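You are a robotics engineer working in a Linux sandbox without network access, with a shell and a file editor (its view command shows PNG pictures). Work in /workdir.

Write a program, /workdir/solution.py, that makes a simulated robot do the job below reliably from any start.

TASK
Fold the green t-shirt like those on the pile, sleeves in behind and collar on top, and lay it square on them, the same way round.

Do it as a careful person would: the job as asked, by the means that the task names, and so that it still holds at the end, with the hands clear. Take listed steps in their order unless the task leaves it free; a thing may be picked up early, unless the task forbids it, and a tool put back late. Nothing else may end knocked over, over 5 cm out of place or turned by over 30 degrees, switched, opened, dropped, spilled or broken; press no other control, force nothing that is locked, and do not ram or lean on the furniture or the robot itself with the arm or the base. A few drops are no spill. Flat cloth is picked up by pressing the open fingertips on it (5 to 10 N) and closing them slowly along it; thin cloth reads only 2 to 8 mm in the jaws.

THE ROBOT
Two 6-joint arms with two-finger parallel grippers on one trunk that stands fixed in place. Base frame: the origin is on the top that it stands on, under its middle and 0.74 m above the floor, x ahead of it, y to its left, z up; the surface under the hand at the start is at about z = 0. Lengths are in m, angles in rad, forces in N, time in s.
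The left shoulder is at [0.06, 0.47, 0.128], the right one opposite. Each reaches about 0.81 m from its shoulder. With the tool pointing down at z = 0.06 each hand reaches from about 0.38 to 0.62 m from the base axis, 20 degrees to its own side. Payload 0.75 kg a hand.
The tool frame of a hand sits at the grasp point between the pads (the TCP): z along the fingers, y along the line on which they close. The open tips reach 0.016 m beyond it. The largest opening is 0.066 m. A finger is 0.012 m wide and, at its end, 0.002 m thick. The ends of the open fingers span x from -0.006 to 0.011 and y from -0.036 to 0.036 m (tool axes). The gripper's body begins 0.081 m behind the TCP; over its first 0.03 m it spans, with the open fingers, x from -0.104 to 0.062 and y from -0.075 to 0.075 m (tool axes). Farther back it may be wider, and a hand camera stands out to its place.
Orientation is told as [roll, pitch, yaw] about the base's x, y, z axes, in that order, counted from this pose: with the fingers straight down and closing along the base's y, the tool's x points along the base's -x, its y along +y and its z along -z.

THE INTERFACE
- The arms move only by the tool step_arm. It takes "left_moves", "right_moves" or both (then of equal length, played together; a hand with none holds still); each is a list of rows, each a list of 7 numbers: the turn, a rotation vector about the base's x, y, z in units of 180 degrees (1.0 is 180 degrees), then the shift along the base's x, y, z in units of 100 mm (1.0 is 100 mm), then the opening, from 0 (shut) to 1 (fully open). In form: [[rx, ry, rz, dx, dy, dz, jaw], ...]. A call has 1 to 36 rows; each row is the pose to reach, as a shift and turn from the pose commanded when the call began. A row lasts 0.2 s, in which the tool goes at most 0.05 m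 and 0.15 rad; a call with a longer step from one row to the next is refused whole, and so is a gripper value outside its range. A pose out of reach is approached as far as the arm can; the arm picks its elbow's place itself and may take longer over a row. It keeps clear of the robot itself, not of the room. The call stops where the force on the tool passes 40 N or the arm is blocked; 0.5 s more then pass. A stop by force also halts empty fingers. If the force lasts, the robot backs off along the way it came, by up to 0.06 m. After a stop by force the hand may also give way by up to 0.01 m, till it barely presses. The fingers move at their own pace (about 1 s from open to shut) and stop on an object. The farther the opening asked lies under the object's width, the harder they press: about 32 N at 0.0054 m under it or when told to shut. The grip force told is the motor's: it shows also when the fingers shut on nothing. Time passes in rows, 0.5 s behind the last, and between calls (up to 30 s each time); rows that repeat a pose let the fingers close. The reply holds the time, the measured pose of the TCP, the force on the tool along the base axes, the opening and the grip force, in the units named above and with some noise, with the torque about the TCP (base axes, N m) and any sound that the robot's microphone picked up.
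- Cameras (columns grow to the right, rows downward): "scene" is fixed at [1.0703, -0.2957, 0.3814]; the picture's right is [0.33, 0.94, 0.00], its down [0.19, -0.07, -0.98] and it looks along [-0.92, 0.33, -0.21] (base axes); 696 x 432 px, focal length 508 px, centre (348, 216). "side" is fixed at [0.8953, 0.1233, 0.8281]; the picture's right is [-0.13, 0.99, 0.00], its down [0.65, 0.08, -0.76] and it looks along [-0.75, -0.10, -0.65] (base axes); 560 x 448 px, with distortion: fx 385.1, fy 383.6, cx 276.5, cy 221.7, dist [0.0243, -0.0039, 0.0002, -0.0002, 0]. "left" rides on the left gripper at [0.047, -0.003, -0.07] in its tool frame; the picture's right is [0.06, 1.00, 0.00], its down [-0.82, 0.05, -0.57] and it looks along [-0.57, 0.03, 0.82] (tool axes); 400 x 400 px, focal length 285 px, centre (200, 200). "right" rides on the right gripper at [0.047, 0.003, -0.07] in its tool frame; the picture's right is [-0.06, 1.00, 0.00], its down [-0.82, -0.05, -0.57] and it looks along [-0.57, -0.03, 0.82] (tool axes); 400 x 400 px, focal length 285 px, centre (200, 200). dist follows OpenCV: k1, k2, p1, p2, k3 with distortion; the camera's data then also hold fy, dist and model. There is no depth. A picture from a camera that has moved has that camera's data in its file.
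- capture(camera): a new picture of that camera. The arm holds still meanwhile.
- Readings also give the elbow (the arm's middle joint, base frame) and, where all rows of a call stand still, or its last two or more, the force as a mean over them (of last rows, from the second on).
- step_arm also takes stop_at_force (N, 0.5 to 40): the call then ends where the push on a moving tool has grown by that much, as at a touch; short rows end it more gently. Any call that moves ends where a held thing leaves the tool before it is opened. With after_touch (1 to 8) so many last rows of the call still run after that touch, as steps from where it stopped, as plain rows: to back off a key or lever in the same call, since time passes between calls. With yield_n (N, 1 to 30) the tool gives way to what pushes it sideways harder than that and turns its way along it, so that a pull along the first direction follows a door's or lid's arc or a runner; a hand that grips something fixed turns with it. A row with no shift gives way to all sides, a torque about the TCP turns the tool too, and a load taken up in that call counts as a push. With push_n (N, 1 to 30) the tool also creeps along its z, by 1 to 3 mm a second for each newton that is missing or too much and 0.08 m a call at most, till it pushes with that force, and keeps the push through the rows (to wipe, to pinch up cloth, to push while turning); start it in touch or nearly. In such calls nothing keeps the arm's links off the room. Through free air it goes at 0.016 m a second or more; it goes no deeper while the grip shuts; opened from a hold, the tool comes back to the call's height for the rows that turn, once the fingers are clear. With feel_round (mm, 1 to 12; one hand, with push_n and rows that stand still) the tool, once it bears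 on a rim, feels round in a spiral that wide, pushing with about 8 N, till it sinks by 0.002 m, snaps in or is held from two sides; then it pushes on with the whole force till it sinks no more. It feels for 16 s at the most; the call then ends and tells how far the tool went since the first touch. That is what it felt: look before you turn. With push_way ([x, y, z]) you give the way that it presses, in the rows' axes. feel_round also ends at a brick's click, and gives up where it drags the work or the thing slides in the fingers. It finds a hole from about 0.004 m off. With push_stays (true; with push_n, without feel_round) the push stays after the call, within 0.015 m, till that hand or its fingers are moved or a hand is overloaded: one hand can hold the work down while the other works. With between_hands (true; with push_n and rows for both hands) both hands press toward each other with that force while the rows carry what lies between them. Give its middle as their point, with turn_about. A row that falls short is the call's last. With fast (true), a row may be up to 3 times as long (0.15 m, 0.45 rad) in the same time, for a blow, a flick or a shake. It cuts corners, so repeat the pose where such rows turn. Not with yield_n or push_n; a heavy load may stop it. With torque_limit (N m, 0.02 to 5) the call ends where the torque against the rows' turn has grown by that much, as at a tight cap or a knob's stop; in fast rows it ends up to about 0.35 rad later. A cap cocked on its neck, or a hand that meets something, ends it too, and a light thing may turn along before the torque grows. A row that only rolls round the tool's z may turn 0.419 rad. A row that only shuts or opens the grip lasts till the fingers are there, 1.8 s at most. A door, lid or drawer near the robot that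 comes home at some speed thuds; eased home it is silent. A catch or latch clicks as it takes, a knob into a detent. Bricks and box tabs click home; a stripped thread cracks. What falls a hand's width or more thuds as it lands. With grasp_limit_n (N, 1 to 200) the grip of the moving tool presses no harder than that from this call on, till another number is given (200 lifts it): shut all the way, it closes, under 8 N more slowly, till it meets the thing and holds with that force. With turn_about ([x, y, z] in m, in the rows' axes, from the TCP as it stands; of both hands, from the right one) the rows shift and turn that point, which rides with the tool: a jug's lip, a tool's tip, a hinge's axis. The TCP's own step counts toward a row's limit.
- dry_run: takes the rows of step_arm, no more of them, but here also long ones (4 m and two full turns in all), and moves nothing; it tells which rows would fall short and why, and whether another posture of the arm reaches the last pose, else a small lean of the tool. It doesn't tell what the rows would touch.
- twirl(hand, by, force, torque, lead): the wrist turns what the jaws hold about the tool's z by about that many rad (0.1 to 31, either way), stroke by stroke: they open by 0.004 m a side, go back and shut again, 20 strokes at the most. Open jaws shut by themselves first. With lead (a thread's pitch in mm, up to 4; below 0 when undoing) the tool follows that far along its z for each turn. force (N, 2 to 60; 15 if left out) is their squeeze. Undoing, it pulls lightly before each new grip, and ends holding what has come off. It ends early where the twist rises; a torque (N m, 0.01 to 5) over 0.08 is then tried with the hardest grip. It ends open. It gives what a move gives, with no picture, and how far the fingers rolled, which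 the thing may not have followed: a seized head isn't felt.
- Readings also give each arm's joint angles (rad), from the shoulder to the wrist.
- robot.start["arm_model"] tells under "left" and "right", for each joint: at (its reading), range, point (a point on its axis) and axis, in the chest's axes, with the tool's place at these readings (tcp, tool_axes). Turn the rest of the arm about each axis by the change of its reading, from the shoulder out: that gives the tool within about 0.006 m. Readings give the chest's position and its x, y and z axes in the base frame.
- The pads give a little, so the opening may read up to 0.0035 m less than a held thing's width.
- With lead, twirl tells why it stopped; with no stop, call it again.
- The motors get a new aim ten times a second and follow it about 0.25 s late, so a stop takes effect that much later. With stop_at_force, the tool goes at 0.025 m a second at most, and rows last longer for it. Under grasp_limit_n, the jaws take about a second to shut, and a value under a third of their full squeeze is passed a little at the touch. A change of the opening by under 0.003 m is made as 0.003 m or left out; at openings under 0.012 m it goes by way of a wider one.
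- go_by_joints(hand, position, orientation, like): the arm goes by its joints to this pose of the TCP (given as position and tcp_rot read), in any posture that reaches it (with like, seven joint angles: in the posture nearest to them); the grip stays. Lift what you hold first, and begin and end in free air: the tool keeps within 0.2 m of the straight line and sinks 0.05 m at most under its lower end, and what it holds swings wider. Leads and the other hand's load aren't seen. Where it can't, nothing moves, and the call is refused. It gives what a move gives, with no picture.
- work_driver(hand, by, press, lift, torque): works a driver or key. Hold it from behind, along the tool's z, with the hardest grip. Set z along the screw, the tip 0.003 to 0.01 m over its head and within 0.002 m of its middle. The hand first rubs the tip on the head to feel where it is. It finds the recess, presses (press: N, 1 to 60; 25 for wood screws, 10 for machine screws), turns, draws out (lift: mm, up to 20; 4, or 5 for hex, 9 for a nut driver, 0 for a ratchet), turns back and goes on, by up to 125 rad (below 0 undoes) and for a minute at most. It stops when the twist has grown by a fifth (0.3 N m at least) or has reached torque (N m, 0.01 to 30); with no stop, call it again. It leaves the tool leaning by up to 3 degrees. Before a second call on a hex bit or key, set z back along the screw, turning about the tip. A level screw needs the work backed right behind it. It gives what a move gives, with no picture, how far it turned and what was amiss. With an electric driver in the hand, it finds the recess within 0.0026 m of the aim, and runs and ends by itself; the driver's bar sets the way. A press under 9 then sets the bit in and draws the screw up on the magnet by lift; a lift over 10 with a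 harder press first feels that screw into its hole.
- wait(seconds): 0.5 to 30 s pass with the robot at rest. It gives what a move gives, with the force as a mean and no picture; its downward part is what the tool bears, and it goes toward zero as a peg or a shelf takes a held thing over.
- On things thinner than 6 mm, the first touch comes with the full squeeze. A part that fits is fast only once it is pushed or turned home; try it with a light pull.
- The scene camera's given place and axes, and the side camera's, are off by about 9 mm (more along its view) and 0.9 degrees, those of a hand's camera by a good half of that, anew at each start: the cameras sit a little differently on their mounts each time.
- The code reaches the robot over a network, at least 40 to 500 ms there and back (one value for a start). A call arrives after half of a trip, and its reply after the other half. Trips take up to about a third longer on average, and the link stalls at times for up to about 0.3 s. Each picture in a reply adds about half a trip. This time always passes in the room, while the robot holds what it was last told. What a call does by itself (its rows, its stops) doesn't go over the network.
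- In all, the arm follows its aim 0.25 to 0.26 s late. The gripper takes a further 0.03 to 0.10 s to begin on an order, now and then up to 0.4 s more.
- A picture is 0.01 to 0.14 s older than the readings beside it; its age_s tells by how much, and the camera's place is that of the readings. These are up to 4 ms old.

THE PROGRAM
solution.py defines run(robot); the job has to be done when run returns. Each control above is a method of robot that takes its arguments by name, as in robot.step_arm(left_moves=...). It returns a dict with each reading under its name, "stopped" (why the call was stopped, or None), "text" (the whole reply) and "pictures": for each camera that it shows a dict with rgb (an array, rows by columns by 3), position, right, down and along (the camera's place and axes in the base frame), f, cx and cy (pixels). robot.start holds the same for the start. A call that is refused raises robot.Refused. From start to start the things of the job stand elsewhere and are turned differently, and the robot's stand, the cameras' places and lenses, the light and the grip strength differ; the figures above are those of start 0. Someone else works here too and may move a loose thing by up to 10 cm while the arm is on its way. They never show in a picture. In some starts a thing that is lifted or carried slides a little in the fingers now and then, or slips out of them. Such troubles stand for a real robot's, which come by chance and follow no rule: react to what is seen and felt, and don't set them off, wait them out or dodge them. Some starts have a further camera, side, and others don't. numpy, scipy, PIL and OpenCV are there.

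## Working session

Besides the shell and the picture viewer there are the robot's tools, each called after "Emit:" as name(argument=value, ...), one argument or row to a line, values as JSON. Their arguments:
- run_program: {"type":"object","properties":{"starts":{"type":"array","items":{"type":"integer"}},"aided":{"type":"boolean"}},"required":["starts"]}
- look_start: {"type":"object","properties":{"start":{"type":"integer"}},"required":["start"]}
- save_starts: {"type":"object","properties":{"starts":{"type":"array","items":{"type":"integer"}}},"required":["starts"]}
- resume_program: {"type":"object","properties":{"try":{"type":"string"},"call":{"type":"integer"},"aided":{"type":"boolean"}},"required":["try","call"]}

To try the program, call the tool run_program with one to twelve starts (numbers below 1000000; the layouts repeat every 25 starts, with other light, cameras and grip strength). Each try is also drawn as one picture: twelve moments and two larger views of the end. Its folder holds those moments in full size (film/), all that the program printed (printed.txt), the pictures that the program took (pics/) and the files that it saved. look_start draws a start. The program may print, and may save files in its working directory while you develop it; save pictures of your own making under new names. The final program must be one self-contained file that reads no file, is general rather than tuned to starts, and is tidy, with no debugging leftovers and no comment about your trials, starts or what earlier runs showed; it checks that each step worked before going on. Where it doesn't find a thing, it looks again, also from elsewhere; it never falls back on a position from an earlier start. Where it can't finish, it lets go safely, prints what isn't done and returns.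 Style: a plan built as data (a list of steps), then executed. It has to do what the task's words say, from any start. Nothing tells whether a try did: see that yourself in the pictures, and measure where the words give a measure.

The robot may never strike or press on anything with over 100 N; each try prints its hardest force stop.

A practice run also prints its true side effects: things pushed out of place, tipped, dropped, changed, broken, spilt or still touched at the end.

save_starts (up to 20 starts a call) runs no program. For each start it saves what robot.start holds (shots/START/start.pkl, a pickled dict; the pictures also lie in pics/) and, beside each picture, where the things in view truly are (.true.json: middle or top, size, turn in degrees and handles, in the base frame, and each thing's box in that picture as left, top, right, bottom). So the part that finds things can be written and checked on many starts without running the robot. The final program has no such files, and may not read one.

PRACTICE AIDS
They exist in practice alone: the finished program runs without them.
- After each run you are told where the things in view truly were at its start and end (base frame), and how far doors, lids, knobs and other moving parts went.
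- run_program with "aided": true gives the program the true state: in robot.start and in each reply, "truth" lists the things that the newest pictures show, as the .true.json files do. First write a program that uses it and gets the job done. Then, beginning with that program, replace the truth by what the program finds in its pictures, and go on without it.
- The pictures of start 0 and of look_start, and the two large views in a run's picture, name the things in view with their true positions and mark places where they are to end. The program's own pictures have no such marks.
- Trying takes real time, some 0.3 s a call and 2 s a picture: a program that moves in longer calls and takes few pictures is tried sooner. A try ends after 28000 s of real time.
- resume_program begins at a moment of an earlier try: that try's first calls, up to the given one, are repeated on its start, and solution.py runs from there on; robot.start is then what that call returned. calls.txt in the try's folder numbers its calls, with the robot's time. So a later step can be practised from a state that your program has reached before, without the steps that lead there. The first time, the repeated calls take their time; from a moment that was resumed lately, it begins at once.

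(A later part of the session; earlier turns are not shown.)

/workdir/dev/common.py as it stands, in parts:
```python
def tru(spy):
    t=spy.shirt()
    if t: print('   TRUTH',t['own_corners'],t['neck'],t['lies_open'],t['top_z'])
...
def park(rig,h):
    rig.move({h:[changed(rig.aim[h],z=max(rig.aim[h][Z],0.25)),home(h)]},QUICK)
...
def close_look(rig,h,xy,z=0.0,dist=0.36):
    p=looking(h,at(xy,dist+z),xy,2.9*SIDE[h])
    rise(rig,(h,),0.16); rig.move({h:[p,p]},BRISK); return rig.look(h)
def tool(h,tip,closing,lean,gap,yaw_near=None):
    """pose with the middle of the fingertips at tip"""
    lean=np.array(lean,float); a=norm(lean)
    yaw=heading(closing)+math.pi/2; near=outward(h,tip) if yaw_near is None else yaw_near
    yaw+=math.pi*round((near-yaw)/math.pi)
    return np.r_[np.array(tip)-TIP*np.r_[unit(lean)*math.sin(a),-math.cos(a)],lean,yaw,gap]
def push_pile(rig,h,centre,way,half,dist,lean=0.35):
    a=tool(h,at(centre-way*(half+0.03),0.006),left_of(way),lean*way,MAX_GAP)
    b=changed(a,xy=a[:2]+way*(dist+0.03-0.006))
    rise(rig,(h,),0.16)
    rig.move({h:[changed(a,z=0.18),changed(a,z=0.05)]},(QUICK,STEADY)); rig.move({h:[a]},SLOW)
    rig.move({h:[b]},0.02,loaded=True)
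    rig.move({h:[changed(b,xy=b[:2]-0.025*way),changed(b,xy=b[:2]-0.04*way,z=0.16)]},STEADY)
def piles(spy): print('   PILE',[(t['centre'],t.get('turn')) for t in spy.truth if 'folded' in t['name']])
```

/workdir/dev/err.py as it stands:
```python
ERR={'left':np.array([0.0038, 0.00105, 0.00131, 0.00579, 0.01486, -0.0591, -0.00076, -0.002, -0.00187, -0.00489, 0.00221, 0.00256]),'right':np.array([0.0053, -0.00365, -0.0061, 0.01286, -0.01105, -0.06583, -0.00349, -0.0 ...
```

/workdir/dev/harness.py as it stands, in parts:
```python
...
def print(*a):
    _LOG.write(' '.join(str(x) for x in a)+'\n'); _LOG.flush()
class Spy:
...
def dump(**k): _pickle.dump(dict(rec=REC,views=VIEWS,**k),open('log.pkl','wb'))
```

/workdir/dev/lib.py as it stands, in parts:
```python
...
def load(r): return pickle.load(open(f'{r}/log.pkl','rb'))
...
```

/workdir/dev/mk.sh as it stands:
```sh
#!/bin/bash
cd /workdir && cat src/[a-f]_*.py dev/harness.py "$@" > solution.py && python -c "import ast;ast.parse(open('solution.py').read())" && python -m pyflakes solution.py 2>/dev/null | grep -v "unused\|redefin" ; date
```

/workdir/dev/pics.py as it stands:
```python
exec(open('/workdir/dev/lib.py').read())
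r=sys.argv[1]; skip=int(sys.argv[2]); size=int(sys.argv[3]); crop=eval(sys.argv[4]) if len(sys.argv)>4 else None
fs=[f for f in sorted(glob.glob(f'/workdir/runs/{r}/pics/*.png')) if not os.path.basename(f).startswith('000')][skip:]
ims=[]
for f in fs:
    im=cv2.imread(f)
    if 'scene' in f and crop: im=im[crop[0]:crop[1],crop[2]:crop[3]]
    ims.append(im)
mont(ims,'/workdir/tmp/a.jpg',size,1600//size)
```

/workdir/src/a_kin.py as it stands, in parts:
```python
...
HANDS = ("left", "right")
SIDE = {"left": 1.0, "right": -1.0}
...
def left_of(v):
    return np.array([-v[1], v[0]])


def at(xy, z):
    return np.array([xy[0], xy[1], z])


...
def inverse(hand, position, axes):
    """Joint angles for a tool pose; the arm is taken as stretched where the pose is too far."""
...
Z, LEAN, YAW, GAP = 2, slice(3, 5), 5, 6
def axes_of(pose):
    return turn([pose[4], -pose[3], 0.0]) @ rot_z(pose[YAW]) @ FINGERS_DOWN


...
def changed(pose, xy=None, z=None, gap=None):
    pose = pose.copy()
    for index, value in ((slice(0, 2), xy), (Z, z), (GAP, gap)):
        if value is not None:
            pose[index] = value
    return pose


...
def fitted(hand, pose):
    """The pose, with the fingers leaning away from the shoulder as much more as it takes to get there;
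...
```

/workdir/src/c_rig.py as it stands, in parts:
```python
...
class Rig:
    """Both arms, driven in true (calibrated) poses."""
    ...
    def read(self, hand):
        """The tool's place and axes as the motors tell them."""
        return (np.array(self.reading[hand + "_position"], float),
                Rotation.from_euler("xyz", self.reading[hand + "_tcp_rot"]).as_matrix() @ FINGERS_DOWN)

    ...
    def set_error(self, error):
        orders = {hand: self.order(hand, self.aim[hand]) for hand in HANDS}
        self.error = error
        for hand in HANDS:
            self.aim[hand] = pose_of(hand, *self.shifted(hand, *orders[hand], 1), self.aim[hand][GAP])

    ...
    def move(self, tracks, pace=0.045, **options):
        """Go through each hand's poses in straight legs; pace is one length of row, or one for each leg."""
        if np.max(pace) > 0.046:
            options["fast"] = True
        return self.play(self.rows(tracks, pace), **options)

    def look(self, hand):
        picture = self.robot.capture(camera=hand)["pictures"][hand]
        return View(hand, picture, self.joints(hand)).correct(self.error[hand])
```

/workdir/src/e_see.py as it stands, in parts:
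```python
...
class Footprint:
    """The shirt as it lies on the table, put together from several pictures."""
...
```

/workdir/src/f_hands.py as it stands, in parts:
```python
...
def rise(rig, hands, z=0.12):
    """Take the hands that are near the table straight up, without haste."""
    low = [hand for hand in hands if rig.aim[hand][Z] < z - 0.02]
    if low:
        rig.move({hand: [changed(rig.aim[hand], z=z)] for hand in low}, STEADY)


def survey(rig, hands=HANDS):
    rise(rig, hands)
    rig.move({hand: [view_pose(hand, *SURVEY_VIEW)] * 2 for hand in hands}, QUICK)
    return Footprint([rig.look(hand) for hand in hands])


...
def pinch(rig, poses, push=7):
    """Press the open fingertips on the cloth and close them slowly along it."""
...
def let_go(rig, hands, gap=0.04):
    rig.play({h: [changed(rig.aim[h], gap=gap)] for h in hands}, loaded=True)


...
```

View /workdir/tmp/b.jpg

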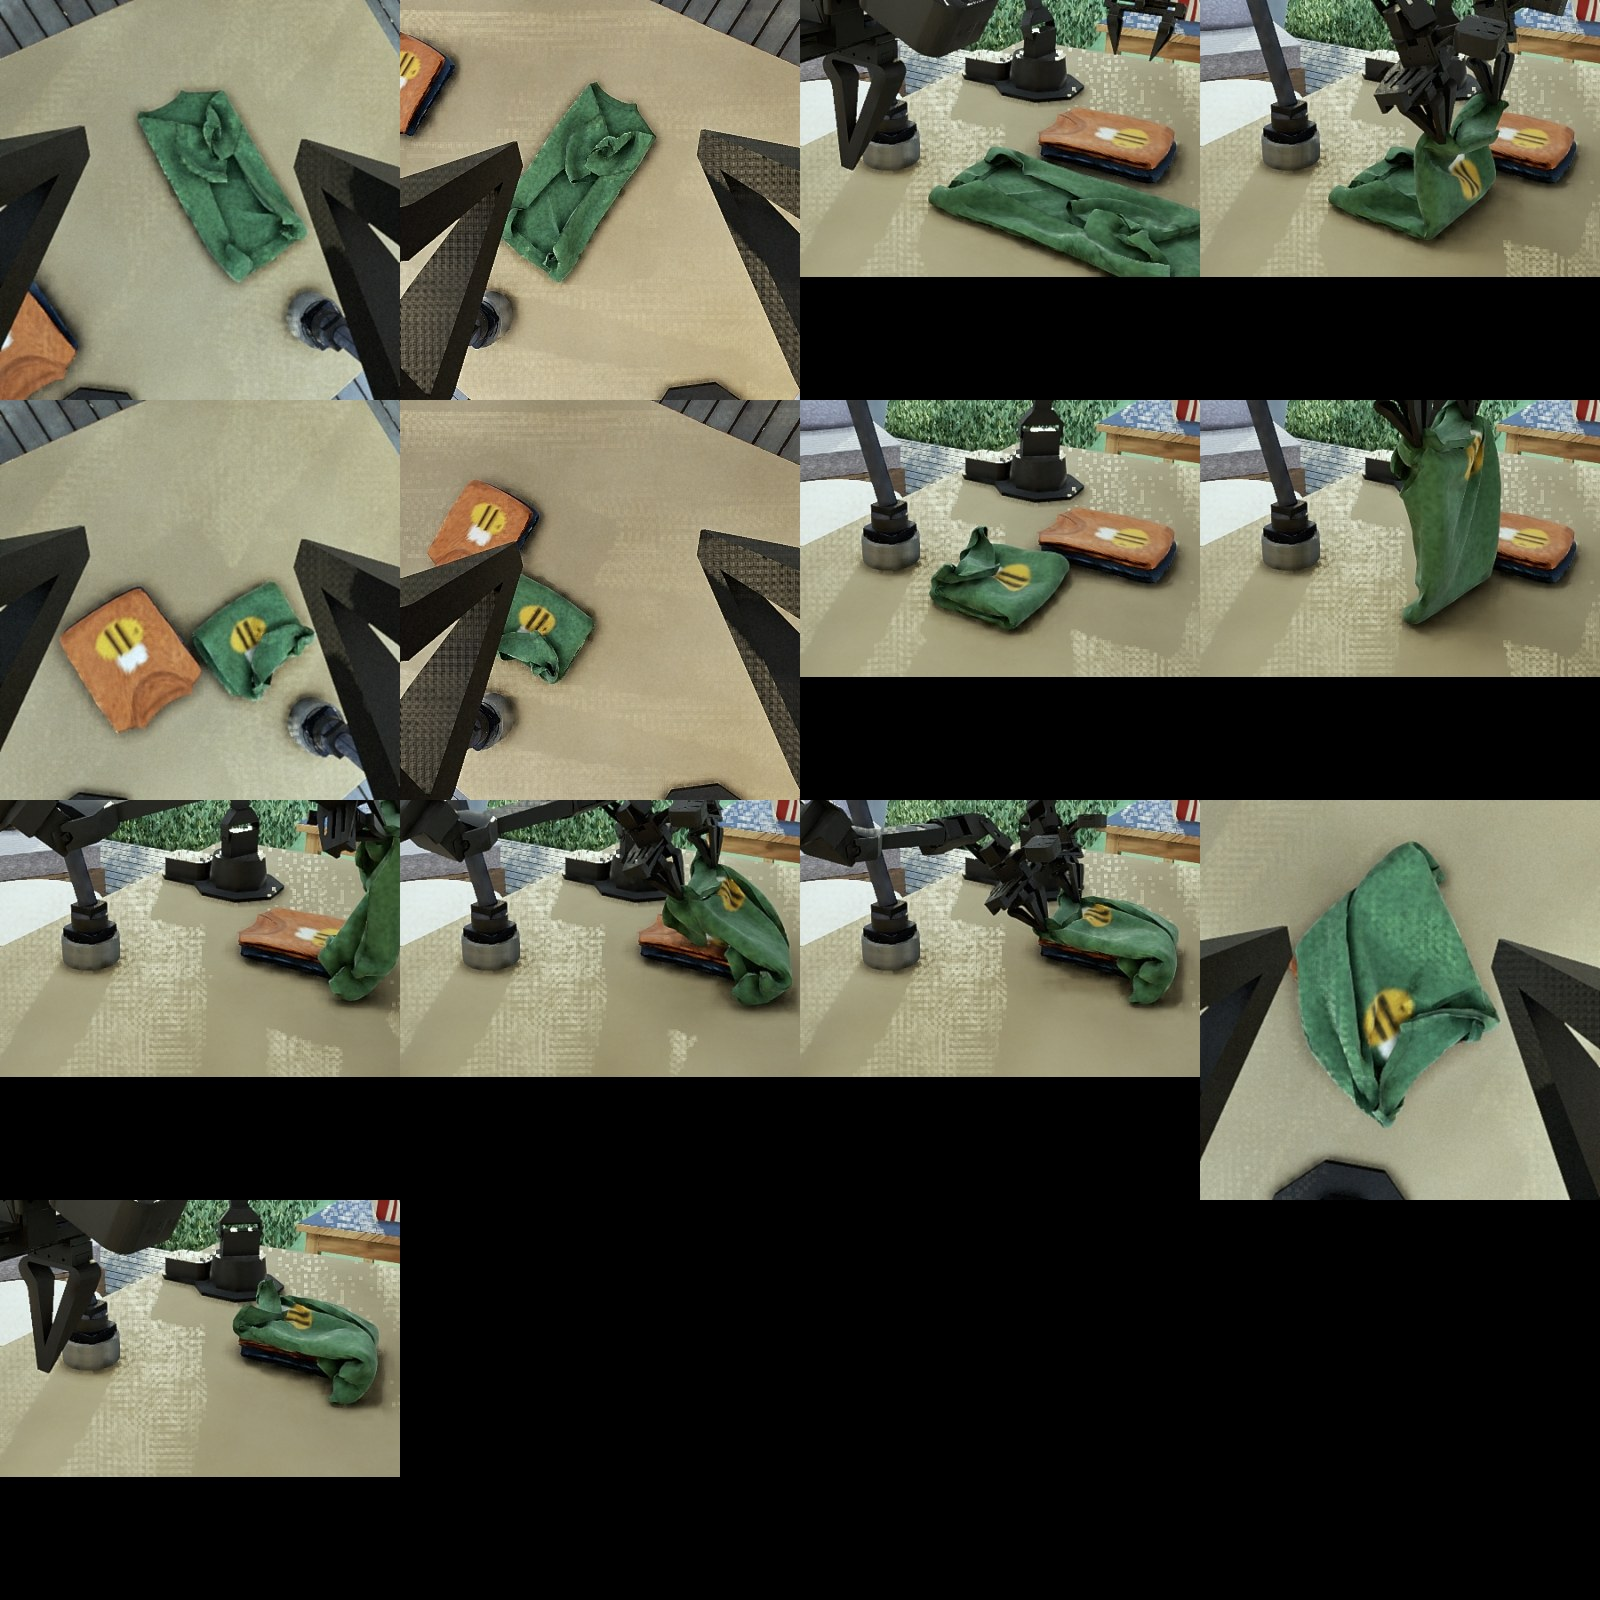

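View /workdir/tmp/a.jpg

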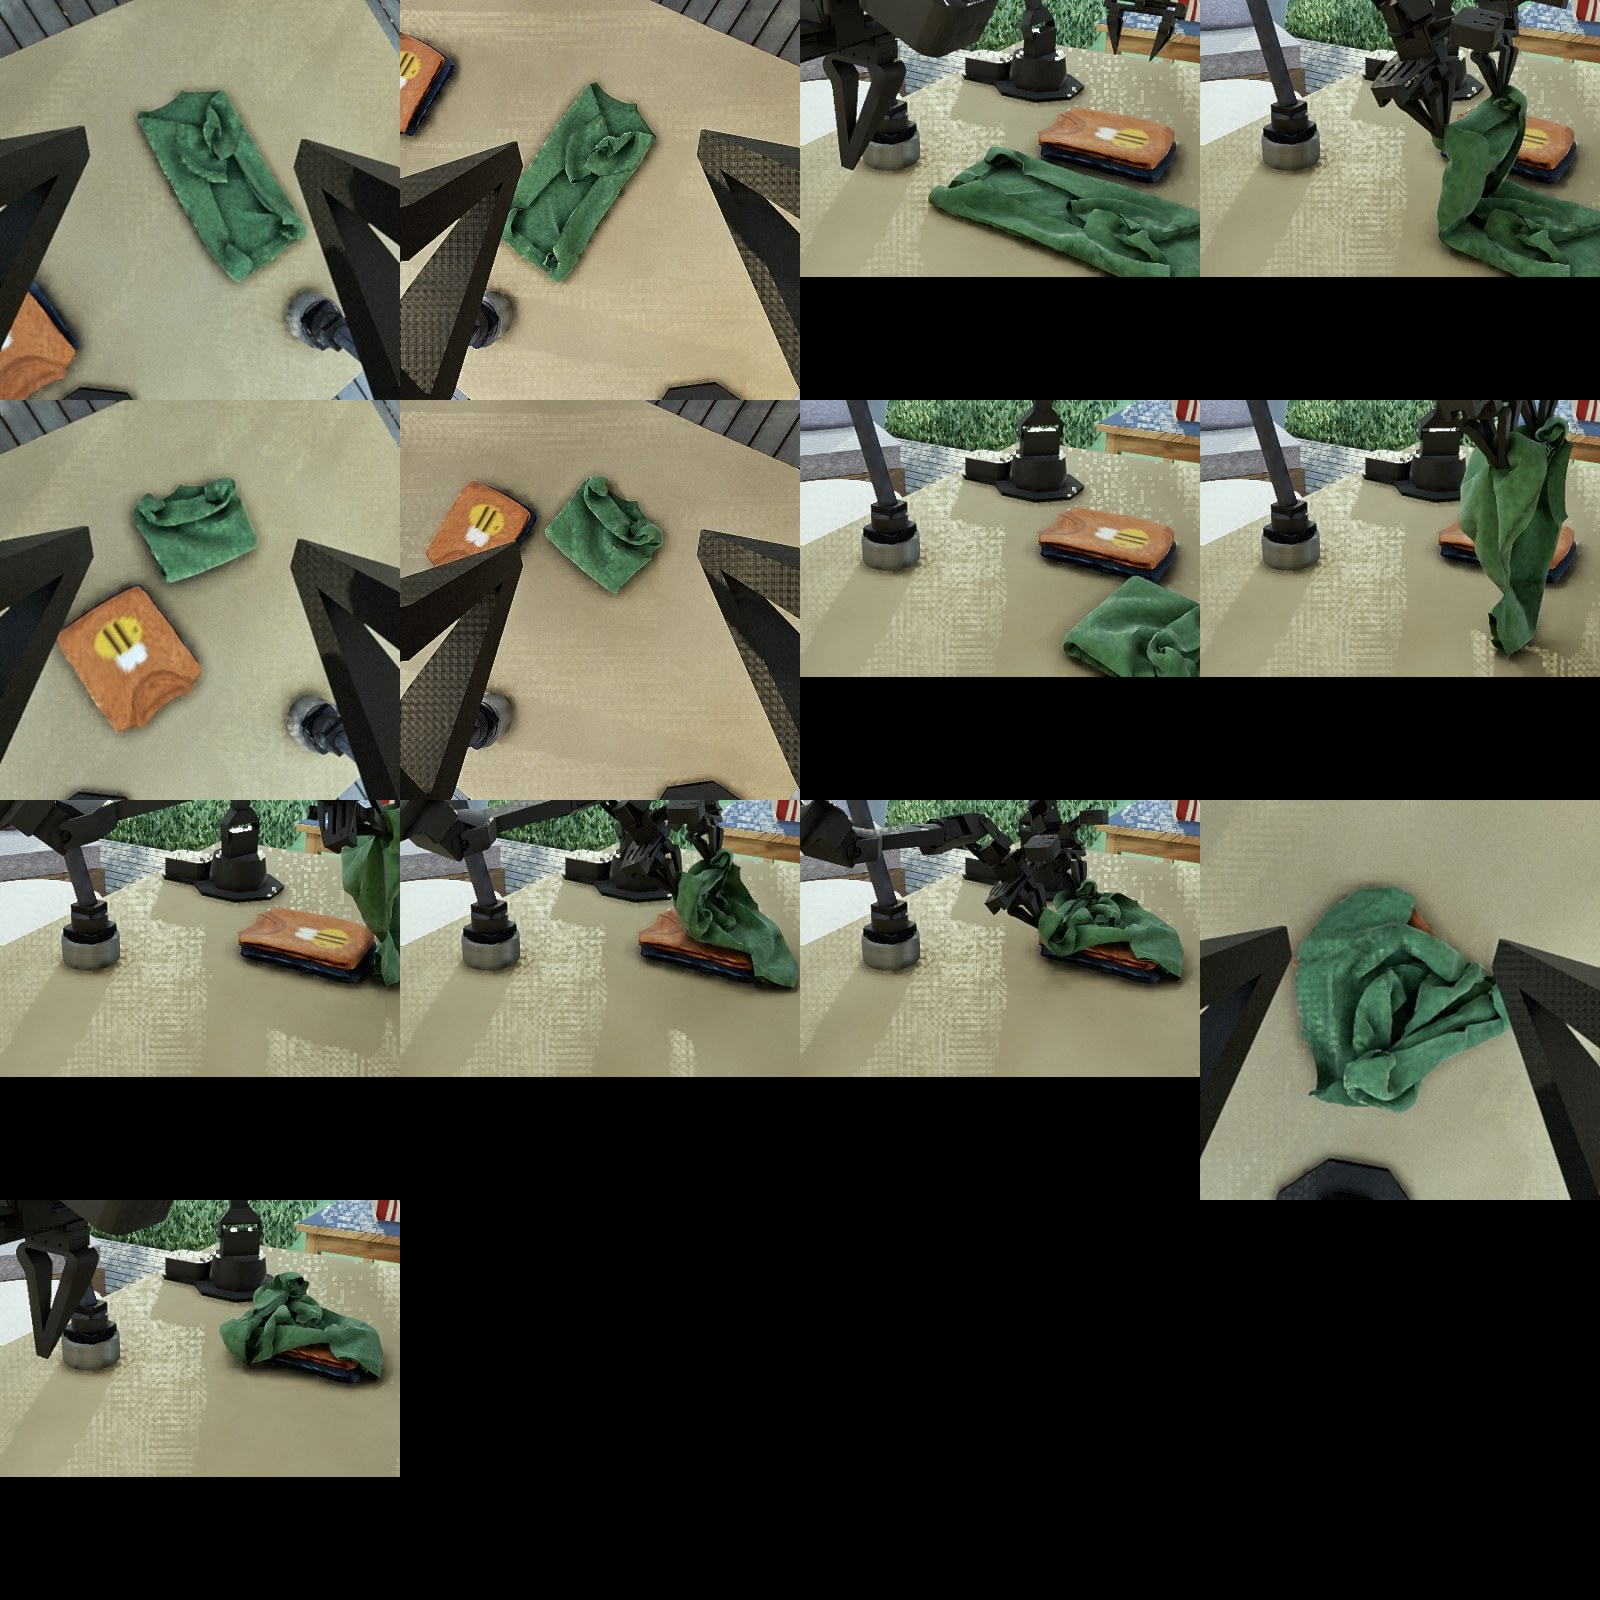

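```bash
cd /workdir; cat > dev/r4.py <<'EOF'
def corner(f,d): return f.outline[np.argmax(f.outline@d)]
def pilec(spy): return np.array([t['centre'][:2] for t in spy.truth if 'folded' in t['name']][0])
def run(robot):
    spy=Spy(robot); rig=Rig(spy); rig.set_error(ERR)
    try:
        f=Footprint([rig.look(h) for h in HANDS])
        up=np.array([1.0,0]); ac=left_of(up)
        sh={h:corner(f,up+1.5*SIDE[h]*ac) for h in HANDS}; he={h:corner(f,-up+SIDE[h]*ac) for h in HANDS}; print(sh,he)
        def T(h,xy,z,ly,roll=0.0,gap=0.0,lx=0.0):
            p=tool(h,at(xy,z),ac,lx*up-SIDE[h]*ly*ac,gap,0.0); p[YAW]-=SIDE[h]*roll; return p
        def go(L,pace): return rig.move({h:[p[h] for p in L] for h in HANDS},pace,loaded=True)
        A={h:sh[h]-0.012*up-SIDE[h]*0.008*ac for h in HANDS}
        uf=0.532-0.215-0.005
        B={h:np.array([2*uf-A[h][0],A[h][1]]) for h in HANDS}
        print(pinch(rig,{h:T(h,A[h],0.004,0.25,gap=0.04) for h in HANDS}))
        r=(A['left'][0]+A['right'][0])/2-uf
        def way(*L): return [{h:T(h,A[h]+t*(B[h]-A[h]),0.02+k*0.85*r,ly,roll) for h in HANDS} for t,k,ly,roll in L]
        go(way((0.05,0.25,0.6,0.5),(0.15,0.55,1.0,1.3),(0.3,0.85,1.1,2.0),(0.5,1.0,1.1,2.7)),0.04); spy.capture(camera='scene')
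        go(way((0.75,0.72,1.1,3.14),(0.93,0.3,0.9,3.14),(1.0,0.02,0.7,3.14)),0.03); spy.capture(camera='scene')
        let_go(rig,HANDS,0.025)
        rig.move({h:[changed(rig.aim[h],xy=rig.aim[h][:2]+SIDE[h]*0.035*ac,z=rig.aim[h][Z]+0.025)] for h in HANDS},0.02)
        f=survey(rig); tru(spy); spy.capture(camera='scene')
        U=f.outline@up; V=f.outline@ac; u1=np.percentile(U,92); u0=U.min(); near=np.abs(U-u1+0.025)<0.008; vs={'left':V[near].max(),'right':V[near].min()}
        ym=(vs['left']+vs['right'])/2; print('package',u0,u1,vs)
        park(rig,'right'); C=np.array([0.307,0.483]); G=np.array([u1+0.02+0.1145,ym])
        push_pile(rig,'left',C,-ac,0.0945,0.2); C=C-0.2*ac
        push_pile(rig,'left',C,up,0.1145-0.012,G[0]-C[0]); close_look(rig,'left',np.array([G[0]-0.05,C[1]])); piles(spy); C=pilec(spy)
        push_pile(rig,'left',C,-ac,0.0945,C[1]-G[1]); f=survey(rig); piles(spy); C=pilec(spy)
        A={h:np.array([u1-0.018,vs[h]-SIDE[h]*0.012]) for h in HANDS}
        print(pinch(rig,{h:T(h,A[h],0.005,0.25,gap=0.045) for h in HANDS}))
        D=np.array([C[0]+(u1-u0)/2-u1,C[1]-ym])
        def way(*L): return [{h:T(h,A[h]+t*D,z,ly) for h in HANDS} for t,z,ly in L]
        go(way((0.0,0.06,0.5),(0.1,0.1,0.7),(0.45,0.13,0.8)),0.02); spy.capture(camera='scene')
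        go(way((0.8,0.11,0.8)),0.02); spy.capture(camera='scene')
        go(way((1.0,0.06,0.7)),0.02); spy.capture(camera='scene')
        let_go(rig,HANDS,0.025)
        rig.move({h:[changed(rig.aim[h],xy=rig.aim[h][:2]+SIDE[h]*0.035*ac,z=rig.aim[h][Z]+0.025)] for h in HANDS},0.02)
        rise(rig,HANDS,0.17); park(rig,'right')
        close_look(rig,'left',C-0.05*up,0.05); tru(spy); piles(spy); spy.capture(camera='scene')
    finally: print(_time.ctime()); dump(error=ERR,skip=0)
EOF
dev/mk.sh dev/common.py dev/err.py dev/r4.py
```

```text
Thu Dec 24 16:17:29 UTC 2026
```

Emit:
resume_program(
  try="008_start1",
  call=122,
  aided=true,
)

```text
start 1: the program crashed; ended at 292 s after 33 calls; force stops 1, the hardest at 40 N; side effects: shirt pile was pushed out of place; picture: runs/014_start1/film.png
truly, at the start (base frame, m): green t-shirt middle [0.286, -0.086, 0.029], its own corners (two of the hem, then the upper outer ends) [[0.332, -0.066, 0.001], [0.284, -0.074, 0.001], [0.219, -0.019, 0.002], [0.325, -0.181, 0.005]], the middle of its top edge [0.24, -0.118, 0.002], 22% lying open
truly, at the end (base frame, m): green t-shirt middle [0.289, 0.012, 0.015], its own corners (two of the hem, then the upper outer ends) [[0.179, -0.038, 0.015], [0.176, 0.066, 0.01], [0.264, 0.043, 0.005], [0.284, -0.082, 0.025]], the middle of its top edge [0.327, 0.102, 0.019], 34% lying open
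Traceback (most recent call last):
  File "solution.py", line 802, in run
    push_pile(rig,'left',C,-ac,0.0945,C[1]-G[1]); f=survey(rig); piles(spy); C=pilec(spy)
                                                                               ~~~~~^^^^^
  File "solution.py", line 776, in pilec
    def pilec(spy): return np.array([t['centre'][:2] for t in spy.truth if 'folded' in t['name']][0])
                                    ~~~~~~~~~~~~~~~~~~~~~~~~~~~~~~~~~~~~~~~~~~~~~~~~~~~~~~~~~~~~~^^^
IndexError: list index out of range
```

```bash
cd /workdir; grep -v "off(mm)" runs/014_start1/log.txt | cut -c1-220 | tail -62;  python dev/pics.py 014_start1 0 400 "(120,432,150,696)"
```

```text
{'left': array([0.528, 0.082]), 'right': array([ 0.494, -0.09 ])} {'left': array([0.148, 0.088]), 'right': array([ 0.15 , -0.086])}
  #3 [9s t=232.0] step_arm rows=15 {'fast': True} stop=None | l [0.5131, 0.0762, 0.0535] F[-0.6, 0.3, 0.6] gap 0.0392 | r [0.4816, -0.0964, 0.0449] F[1.0, 0.8, 1.2] gap 0.0396
  #4 [11s t=233.1] step_arm rows=2 {} stop=None | l [0.5158, 0.0744, 0.0265] F[0.4, -0.4, 0.9] gap 0.0392 | r [0.4823, -0.0951, 0.0194] F[-0.6, -0.8, 3.7] gap 0.0398
  #5 [27s t=236.2] step_arm rows=5 {'push_n': 7} stop=None | l [0.5169, 0.0716, 0.0187] F[-4.7, 4.9, 8.8] gap 0.0036 | r [0.4818, -0.0923, 0.0169] F[-3.4, -2.7, 9.0] gap 0.004
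True
  #6 [66s t=243.3] step_arm rows=32 {} stop=None | l [0.3149, 0.0844, 0.1743] F[3.7, -2.4, -0.6] gap 0.0032 | r [0.3108, -0.0958, 0.1667] F[3.6, 1.9, -0.3] gap 0.0038
  #8 [73s t=244.5] step_arm rows=12 {} stop=None | l [0.3095, 0.0842, 0.1731] F[2.6, -2.0, -0.9] gap 0.0032 | r [0.2942, -0.0958, 0.1604] F[3.6, 2.6, -1.4] gap 0.0038
      ENDED left hand out of reach, approached as far as the arm can row 1 (row 1: joint 6 at its end (1 is at the shoulder); short by 0.017 m and 0.07 rad)
  #10 [84s t=246.6] step_arm rows=1 {} stop=None | l [0.309, 0.0847, 0.1728] F[1.7, -1.5, -1.6] gap 0.0254 | r [0.2942, -0.0957, 0.1607] F[1.7, 1.2, -0.2] gap 0.0247
  #11 [87s t=247.9] step_arm rows=3 {} stop=None | l [0.3109, 0.1189, 0.2002] F[3.3, -2.3, 0.5] gap 0.0254 | r [0.295, -0.1302, 0.1863] F[2.5, 2.6, -1.6] gap 0.0247
  #12 [88s t=249.8] step_arm rows=6 {'fast': True} stop=None | l [0.3465, 0.1595, 0.4947] F[-2.2, 2.4, -4.9] gap 0.0657 | r [0.3473, -0.1657, 0.4872] F[-1.6, -2.3, -6.0] gap 0.0657
   TRUTH [[0.179, -0.038, 0.015], [0.176, 0.066, 0.01], [0.265, 0.043, 0.006], [0.284, -0.081, 0.026]] [0.323, 0.107, 0.015] 0.35 0.052
package 0.14200000000000002 0.388 {'left': np.float64(0.15400000000000003), 'right': np.float64(-0.07599999999999996)}
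  #16 [92s t=254.1] step_arm rows=14 {'fast': True} stop=None | r [0.3267, -0.4458, 0.2841] F[0.5, -0.2, 1.8] gap 0.0657
  #17 [95s t=259.0] step_arm rows=21 {'fast': True} stop=None | l [0.3054, 0.6142, 0.061] F[0.6, 1.4, 1.0] gap 0.0657
  #18 [96s t=260.4] step_arm rows=3 {} stop=None | l [0.3085, 0.6147, 0.0257] F[0.5, 1.1, 1.2] gap 0.0657
  #19 [99s t=263.4] step_arm rows=12 {} stop=None | l [0.3087, 0.391, 0.0193] F[2.7, 0.0, -0.5] gap 0.0657
  #20 [101s t=265.1] step_arm rows=5 {} stop=None | l [0.307, 0.4253, 0.1561] F[-0.2, -1.1, -2.3] gap 0.0657
  #21 [102s t=267.8] step_arm rows=10 {'fast': True} stop=None | l [0.167, 0.2815, 0.0562] F[0.2, 1.0, 1.8] gap 0.0657
  #22 [103s t=269.0] step_arm rows=3 {} stop=None | l [0.1683, 0.2796, 0.024] F[-0.2, -0.6, 2.1] gap 0.0657
  #23 [106s t=271.5] step_arm rows=12 {} stop=stopped in row 10 (left hand): the force on the tool passed its limit at 40 N (the readings are from after the stop); the commanded pose is now the measured one | l [0.3193, 
      TEXT ['stops so far: 1, the hardest at 40 N', 'stopped in row 10 (left hand): the force on the tool passed its limit at 40 N (the readings are from after the stop); the commanded pose is now the measured one']
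      ENDED stopped in row 10 (left hand): the force on the tool passed its limit at 40 N (the readings are from after the stop); the commanded pose is now the measured one None
  #24 [108s t=273.4] step_arm rows=6 {} stop=None | l [0.3664, 0.2781, 0.1502] F[0.0, 0.5, -2.5] gap 0.0657
      TEXT ['stops so far: 1, the hardest at 40 N']
  #25 [110s t=277.9] step_arm rows=19 {'fast': True} stop=None | l [0.4725, 0.2768, 0.2784] F[-2.3, 1.4, -1.5] gap 0.0657
      TEXT ['stops so far: 1, the hardest at 40 N']
   PILE [([0.5, 0.281, 0.031], None), ([0.493, 0.282, 0.01], None)]
  #27 [113s t=281.0] step_arm rows=11 {'fast': True} stop=None | l [0.5036, 0.409, 0.0571] F[1.1, -0.5, 1.4] gap 0.0657
      TEXT ['stops so far: 1, the hardest at 40 N']
  #28 [114s t=282.3] step_arm rows=3 {} stop=None | l [0.503, 0.4093, 0.0245] F[0.9, -0.3, 2.2] gap 0.0657
      TEXT ['stops so far: 1, the hardest at 40 N']
  #29 [125s t=285.8] step_arm rows=14 {} stop=None | l [0.5004, 0.1464, 0.0202] F[-3.3, 4.0, -0.6] gap 0.0657
      TEXT ['stops so far: 1, the hardest at 40 N']
  #30 [127s t=287.5] step_arm rows=5 {} stop=None | l [0.4989, 0.1811, 0.1437] F[1.1, -0.2, -1.6] gap 0.0657
      TEXT ['stops so far: 1, the hardest at 40 N']
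  #31 [129s t=291.0] step_arm rows=14 {'fast': True} stop=None | l [0.347, 0.1588, 0.4965] F[1.4, -0.4, 0.5] gap 0.0657 | r [0.3452, -0.1685, 0.4829] F[-1.4, -2.4, -3.7] gap 0.0657
      TEXT ['stops so far: 1, the hardest at 40 N']
   PILE []
Thu Dec 24 16:19:55 2026
```

View /workdir/tmp/a.jpg

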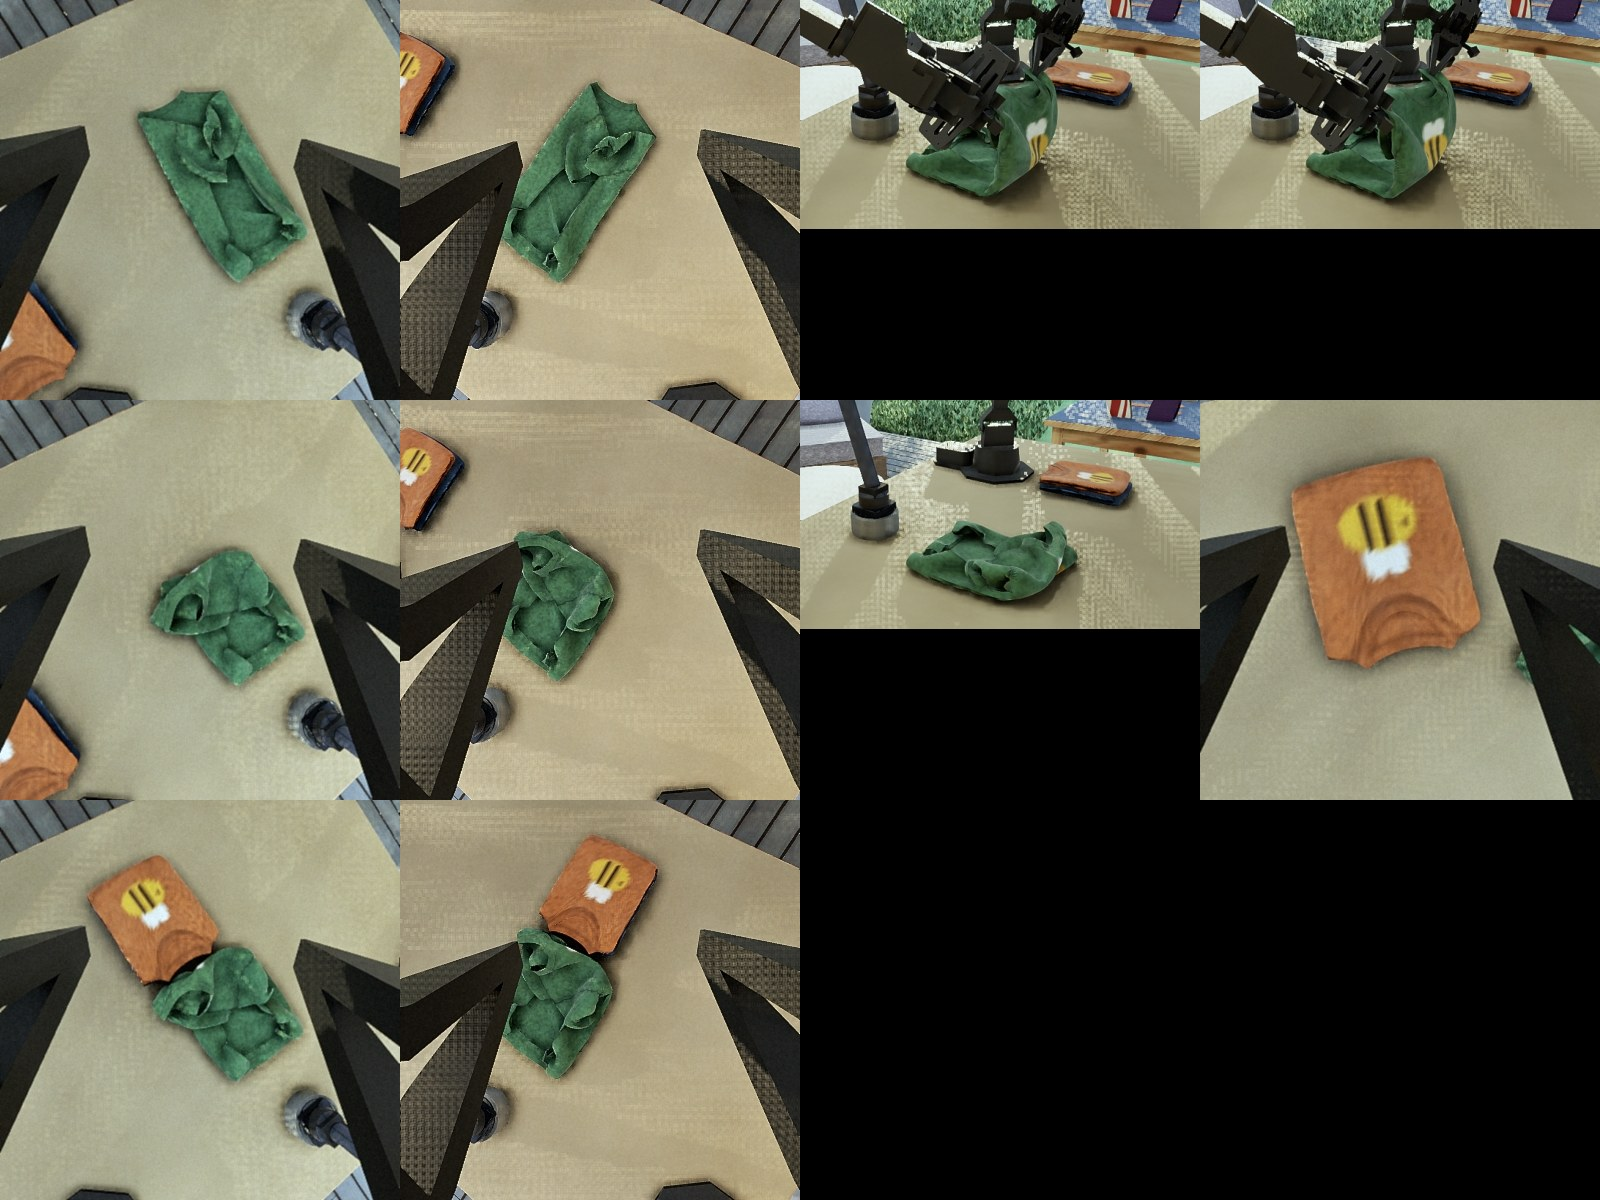

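```bash
cd /workdir; grep -A3 "#2[23] " runs/014_start1/log.txt | cut -c1-420; cat > dev/t8.py <<'EOF'
exec(open('/workdir/dev/lib.py').read()); exec(open('/workdir/dev/common.py').read())
up=np.array([1.0,0]); ac=left_of(up)
for y0 in (0,math.pi):
  for A,B,s in ((np.array([0.53,0.08]),np.array([0.14,0.08]),1),(np.array([0.17,0.08]),np.array([0.57,0.08]),-1)):
    print('y0',y0,A)
    for t,k,ly,roll in ((0,0,0.25,0),(0.05,0.25,0.6,0.5),(0.15,0.55,1.0,1.3),(0.3,0.85,1.1,2.0),(0.5,1.0,1.1,2.7),(0.75,0.72,1.1,3.14),(0.93,0.3,0.9,3.14),(1.0,0.02,0.7,3.14)):
        p=tool('left',at(A+t*(B-A),0.02+k*0.17),ac,-ly*ac,0,0.0); p[YAW]+=s*(y0-roll); p=fitted('left',p)
        print(inverse('left',p[:3],axes_of(p)),p)
d=load('runs/014_start1')
for e in d['rec'][20:24]: print(e['n'],e['left_joint angles'],e['left_position'],e['left_force'])
EOF
python dev/t8.py
```

```text
  #22 [103s t=269.0] step_arm rows=3 {} stop=None | l [0.1683, 0.2796, 0.024] F[-0.2, -0.6, 2.1] gap 0.0657
       off(mm) l [1. 0. 3.] aim [0.169 0.283 0.021 0.35  0.    0.    0.066]
  #23 [106s t=271.5] step_arm rows=12 {} stop=stopped in row 10 (left hand): the force on the tool passed its limit at 40 N (the readings are from after the stop); the commanded pose is now the measured one | l [0.3193, 0.2823, 0.0192] F[4.3, -2.6, 0.9] gap 0.0659
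      TEXT ['stops so far: 1, the hardest at 40 N', 'stopped in row 10 (left hand): the force on the tool passed its limit at 40 N (the readings are from after the stop); the commanded pose is now the measured one']
      ENDED stopped in row 10 (left hand): the force on the tool passed its limit at 40 N (the readings are from after the stop); the commanded pose is now the measured one None
       off(mm) l [-90.   4.  -3.] aim [0.409 0.283 0.021 0.35  0.    0.    0.066]
y0 0 [0.53 0.08]
[-0.621  0.951  0.7   -0.208  1.348 -0.59 ] [ 0.53   0.084  0.036  0.    -0.25   0.     0.   ]
[-0.537  0.682  1.166 -0.597  1.043  0.205] [ 0.511  0.089  0.076  0.    -0.6   -0.5    0.   ]
[-0.468  0.486  1.551 -1.177  0.949  1.499] [ 0.472  0.093  0.122  0.    -1.    -1.3    0.   ]
[-0.51   0.272  1.778 -1.317  0.933  2.27 ] [ 0.413  0.094  0.172  0.    -1.1   -2.     0.   ]
[-0.623  0.04   2.007 -1.346  0.837  2.935] [ 0.335  0.094  0.197  0.    -1.1   -2.7    0.   ]
[-0.839 -0.084  2.347 -1.695  0.644 -2.602] [ 0.238  0.094  0.15   0.    -1.1   -3.14   0.   ]
[-1.118 -0.043  2.462 -1.901  0.37  -2.498] [ 0.167  0.093  0.081  0.    -0.9   -3.14   0.   ]
[-1.262  0.058  2.415 -1.608  0.197 -2.866] [ 0.14   0.09   0.036  0.    -0.7   -3.14   0.   ]
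y0 0 [0.17 0.08]
[-1.255  0.19   2.032 -0.122  0.685 -1.17 ] [ 0.17   0.084  0.036  0.    -0.25   0.     0.   ]
[-1.119  0.01   2.232 -0.641  0.425 -1.093] [ 0.19   0.089  0.076  0.    -0.6    0.5    0.   ]
[-0.886 -0.048  2.35  -1.633  0.562 -0.812] [ 0.23   0.093  0.122  0.    -1.     1.3    0.   ]
[-0.71  -0.021  2.181 -1.49   0.745 -1.623] [ 0.29   0.094  0.172  0.    -1.1    2.     0.   ]
[-0.567  0.126  1.893 -1.309  0.892 -2.484] [ 0.37   0.094  0.197  0.    -1.1    2.7    0.   ]
[-0.449  0.453  1.57  -1.281  0.993 -2.884] [ 0.47   0.094  0.15   0.    -1.1    3.14   0.   ]
[-0.43   0.748  1.169 -0.984  1.026 -3.114] [ 0.542  0.093  0.081  0.    -0.9    3.14   0.   ]
[-0.457  0.932  0.874 -0.706  1.099  2.942] [ 0.57   0.09   0.036  0.    -0.7    3.14   0.   ]
y0 3.141592653589793 [0.53 0.08]
[-0.621  0.951  0.7   -0.208  1.348  2.552] [ 0.53   0.084  0.036  0.    -0.25   3.142  0.   ]
[-0.537  0.682  1.166 -0.597  1.043 -2.937] [ 0.511  0.089  0.076  0.    -0.6    2.642  0.   ]
[-0.468  0.486  1.551 -1.177  0.949 -1.643] [ 0.472  0.093  0.122  0.    -1.     1.842  0.   ]
[-0.51   0.272  1.778 -1.317  0.933 -0.871] [ 0.413  0.094  0.172  0.    -1.1    1.142  0.   ]
[-0.623  0.04   2.007 -1.346  0.837 -0.207] [ 0.335  0.094  0.197  0.    -1.1    0.442  0.   ]
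[-0.839 -0.084  2.347 -1.695  0.644  0.54 ] [ 0.238  0.094  0.15   0.    -1.1    0.002  0.   ]
[-1.118 -0.043  2.462 -1.901  0.37   0.644] [ 0.167  0.093  0.081  0.    -0.9    0.002  0.   ]
[-1.262  0.058  2.415 -1.608  0.197  0.276] [ 0.14   0.09   0.036  0.    -0.7    0.002  0.   ]
y0 3.141592653589793 [0.17 0.08]
[-1.255  0.19   2.032 -0.122  0.685  1.972] [ 0.17   0.084  0.036  0.    -0.25  -3.142  0.   ]
[-1.119  0.01   2.232 -0.641  0.425  2.048] [ 0.19   0.089  0.076  0.    -0.6   -2.642  0.   ]
[-0.886 -0.048  2.35  -1.633  0.562  2.33 ] [ 0.23   0.093  0.122  0.    -1.    -1.842  0.   ]
[-0.71  -0.021  2.181 -1.49   0.745  1.518] [ 0.29   0.094  0.172  0.    -1.1   -1.142  0.   ]
[-0.567  0.126  1.893 -1.309  0.892  0.658] [ 0.37   0.094  0.197  0.    -1.1   -0.442  0.   ]
[-0.449  0.453  1.57  -1.281  0.993  0.258] [ 0.47   0.094  0.15   0.    -1.1   -0.002  0.   ]
[-0.43   0.748  1.169 -0.984  1.026  0.028] [ 0.542  0.093  0.081  0.    -0.9   -0.002  0.   ]
[-0.457  0.932  0.874 -0.706  1.099 -0.2  ] [ 0.57   0.09   0.036  0.    -0.7   -0.002  0.   ]
21 [1.353, -0.351, 0.0, 2.59, -0.438, 0.853, 1.571] [0.167, 0.2815, 0.0562] [0.2, 1.0, 1.8]
22 [1.349, -0.236, 0.0, 2.637, -0.517, 0.705, 1.67] [0.1683, 0.2796, 0.024] [-0.2, -0.6, 2.1]
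23 [0.77, 0.01, 0.0, 2.386, -0.466, 0.531, 1.084] [0.3193, 0.2823, 0.0192] [4.3, -2.6, 0.9]
24 [0.674, -0.127, 0.0, 2.021, -0.251, 0.986, 0.712] [0.3664, 0.2781, 0.1502] [0.0, 0.5, -2.5]
```

```bash
cd /workdir; ls runs/014_start1/pics runs/014_start1/film; python - <<'EOF'
import cv2,glob
a=cv2.imread(sorted(glob.glob('/workdir/runs/014_start1/pics/*scene.png'))[0])[120:360,250:620]
b=cv2.imread(sorted(glob.glob('/workdir/runs/012_start1/pics/*scene.png'))[1])[120:360,250:620]
import numpy as np
cv2.imwrite('/workdir/tmp/a.jpg',cv2.resize(np.hstack([a,b]),None,fx=2,fy=2,interpolation=cv2.INTER_CUBIC))
EOF
```

```text
runs/014_start1/film:
00_224s.png
01_236s.png
02_236s.png
03_244s.png
04_245s.png
05_245s.png
06_251s.png
07_251s.png
08_265s.png
09_281s.png
10_281s.png
11_292s.png

runs/014_start1/pics:
152_left.json
152_left.png
153_right.json
153_right.png
159_scene.json
159_scene.png
161_scene.json
161_scene.png
165_left.json
165_left.png
166_right.json
166_right.png
167_scene.json
167_scene.png
179_left.json
179_left.png
186_left.json
186_left.png
187_right.json
187_right.png
```

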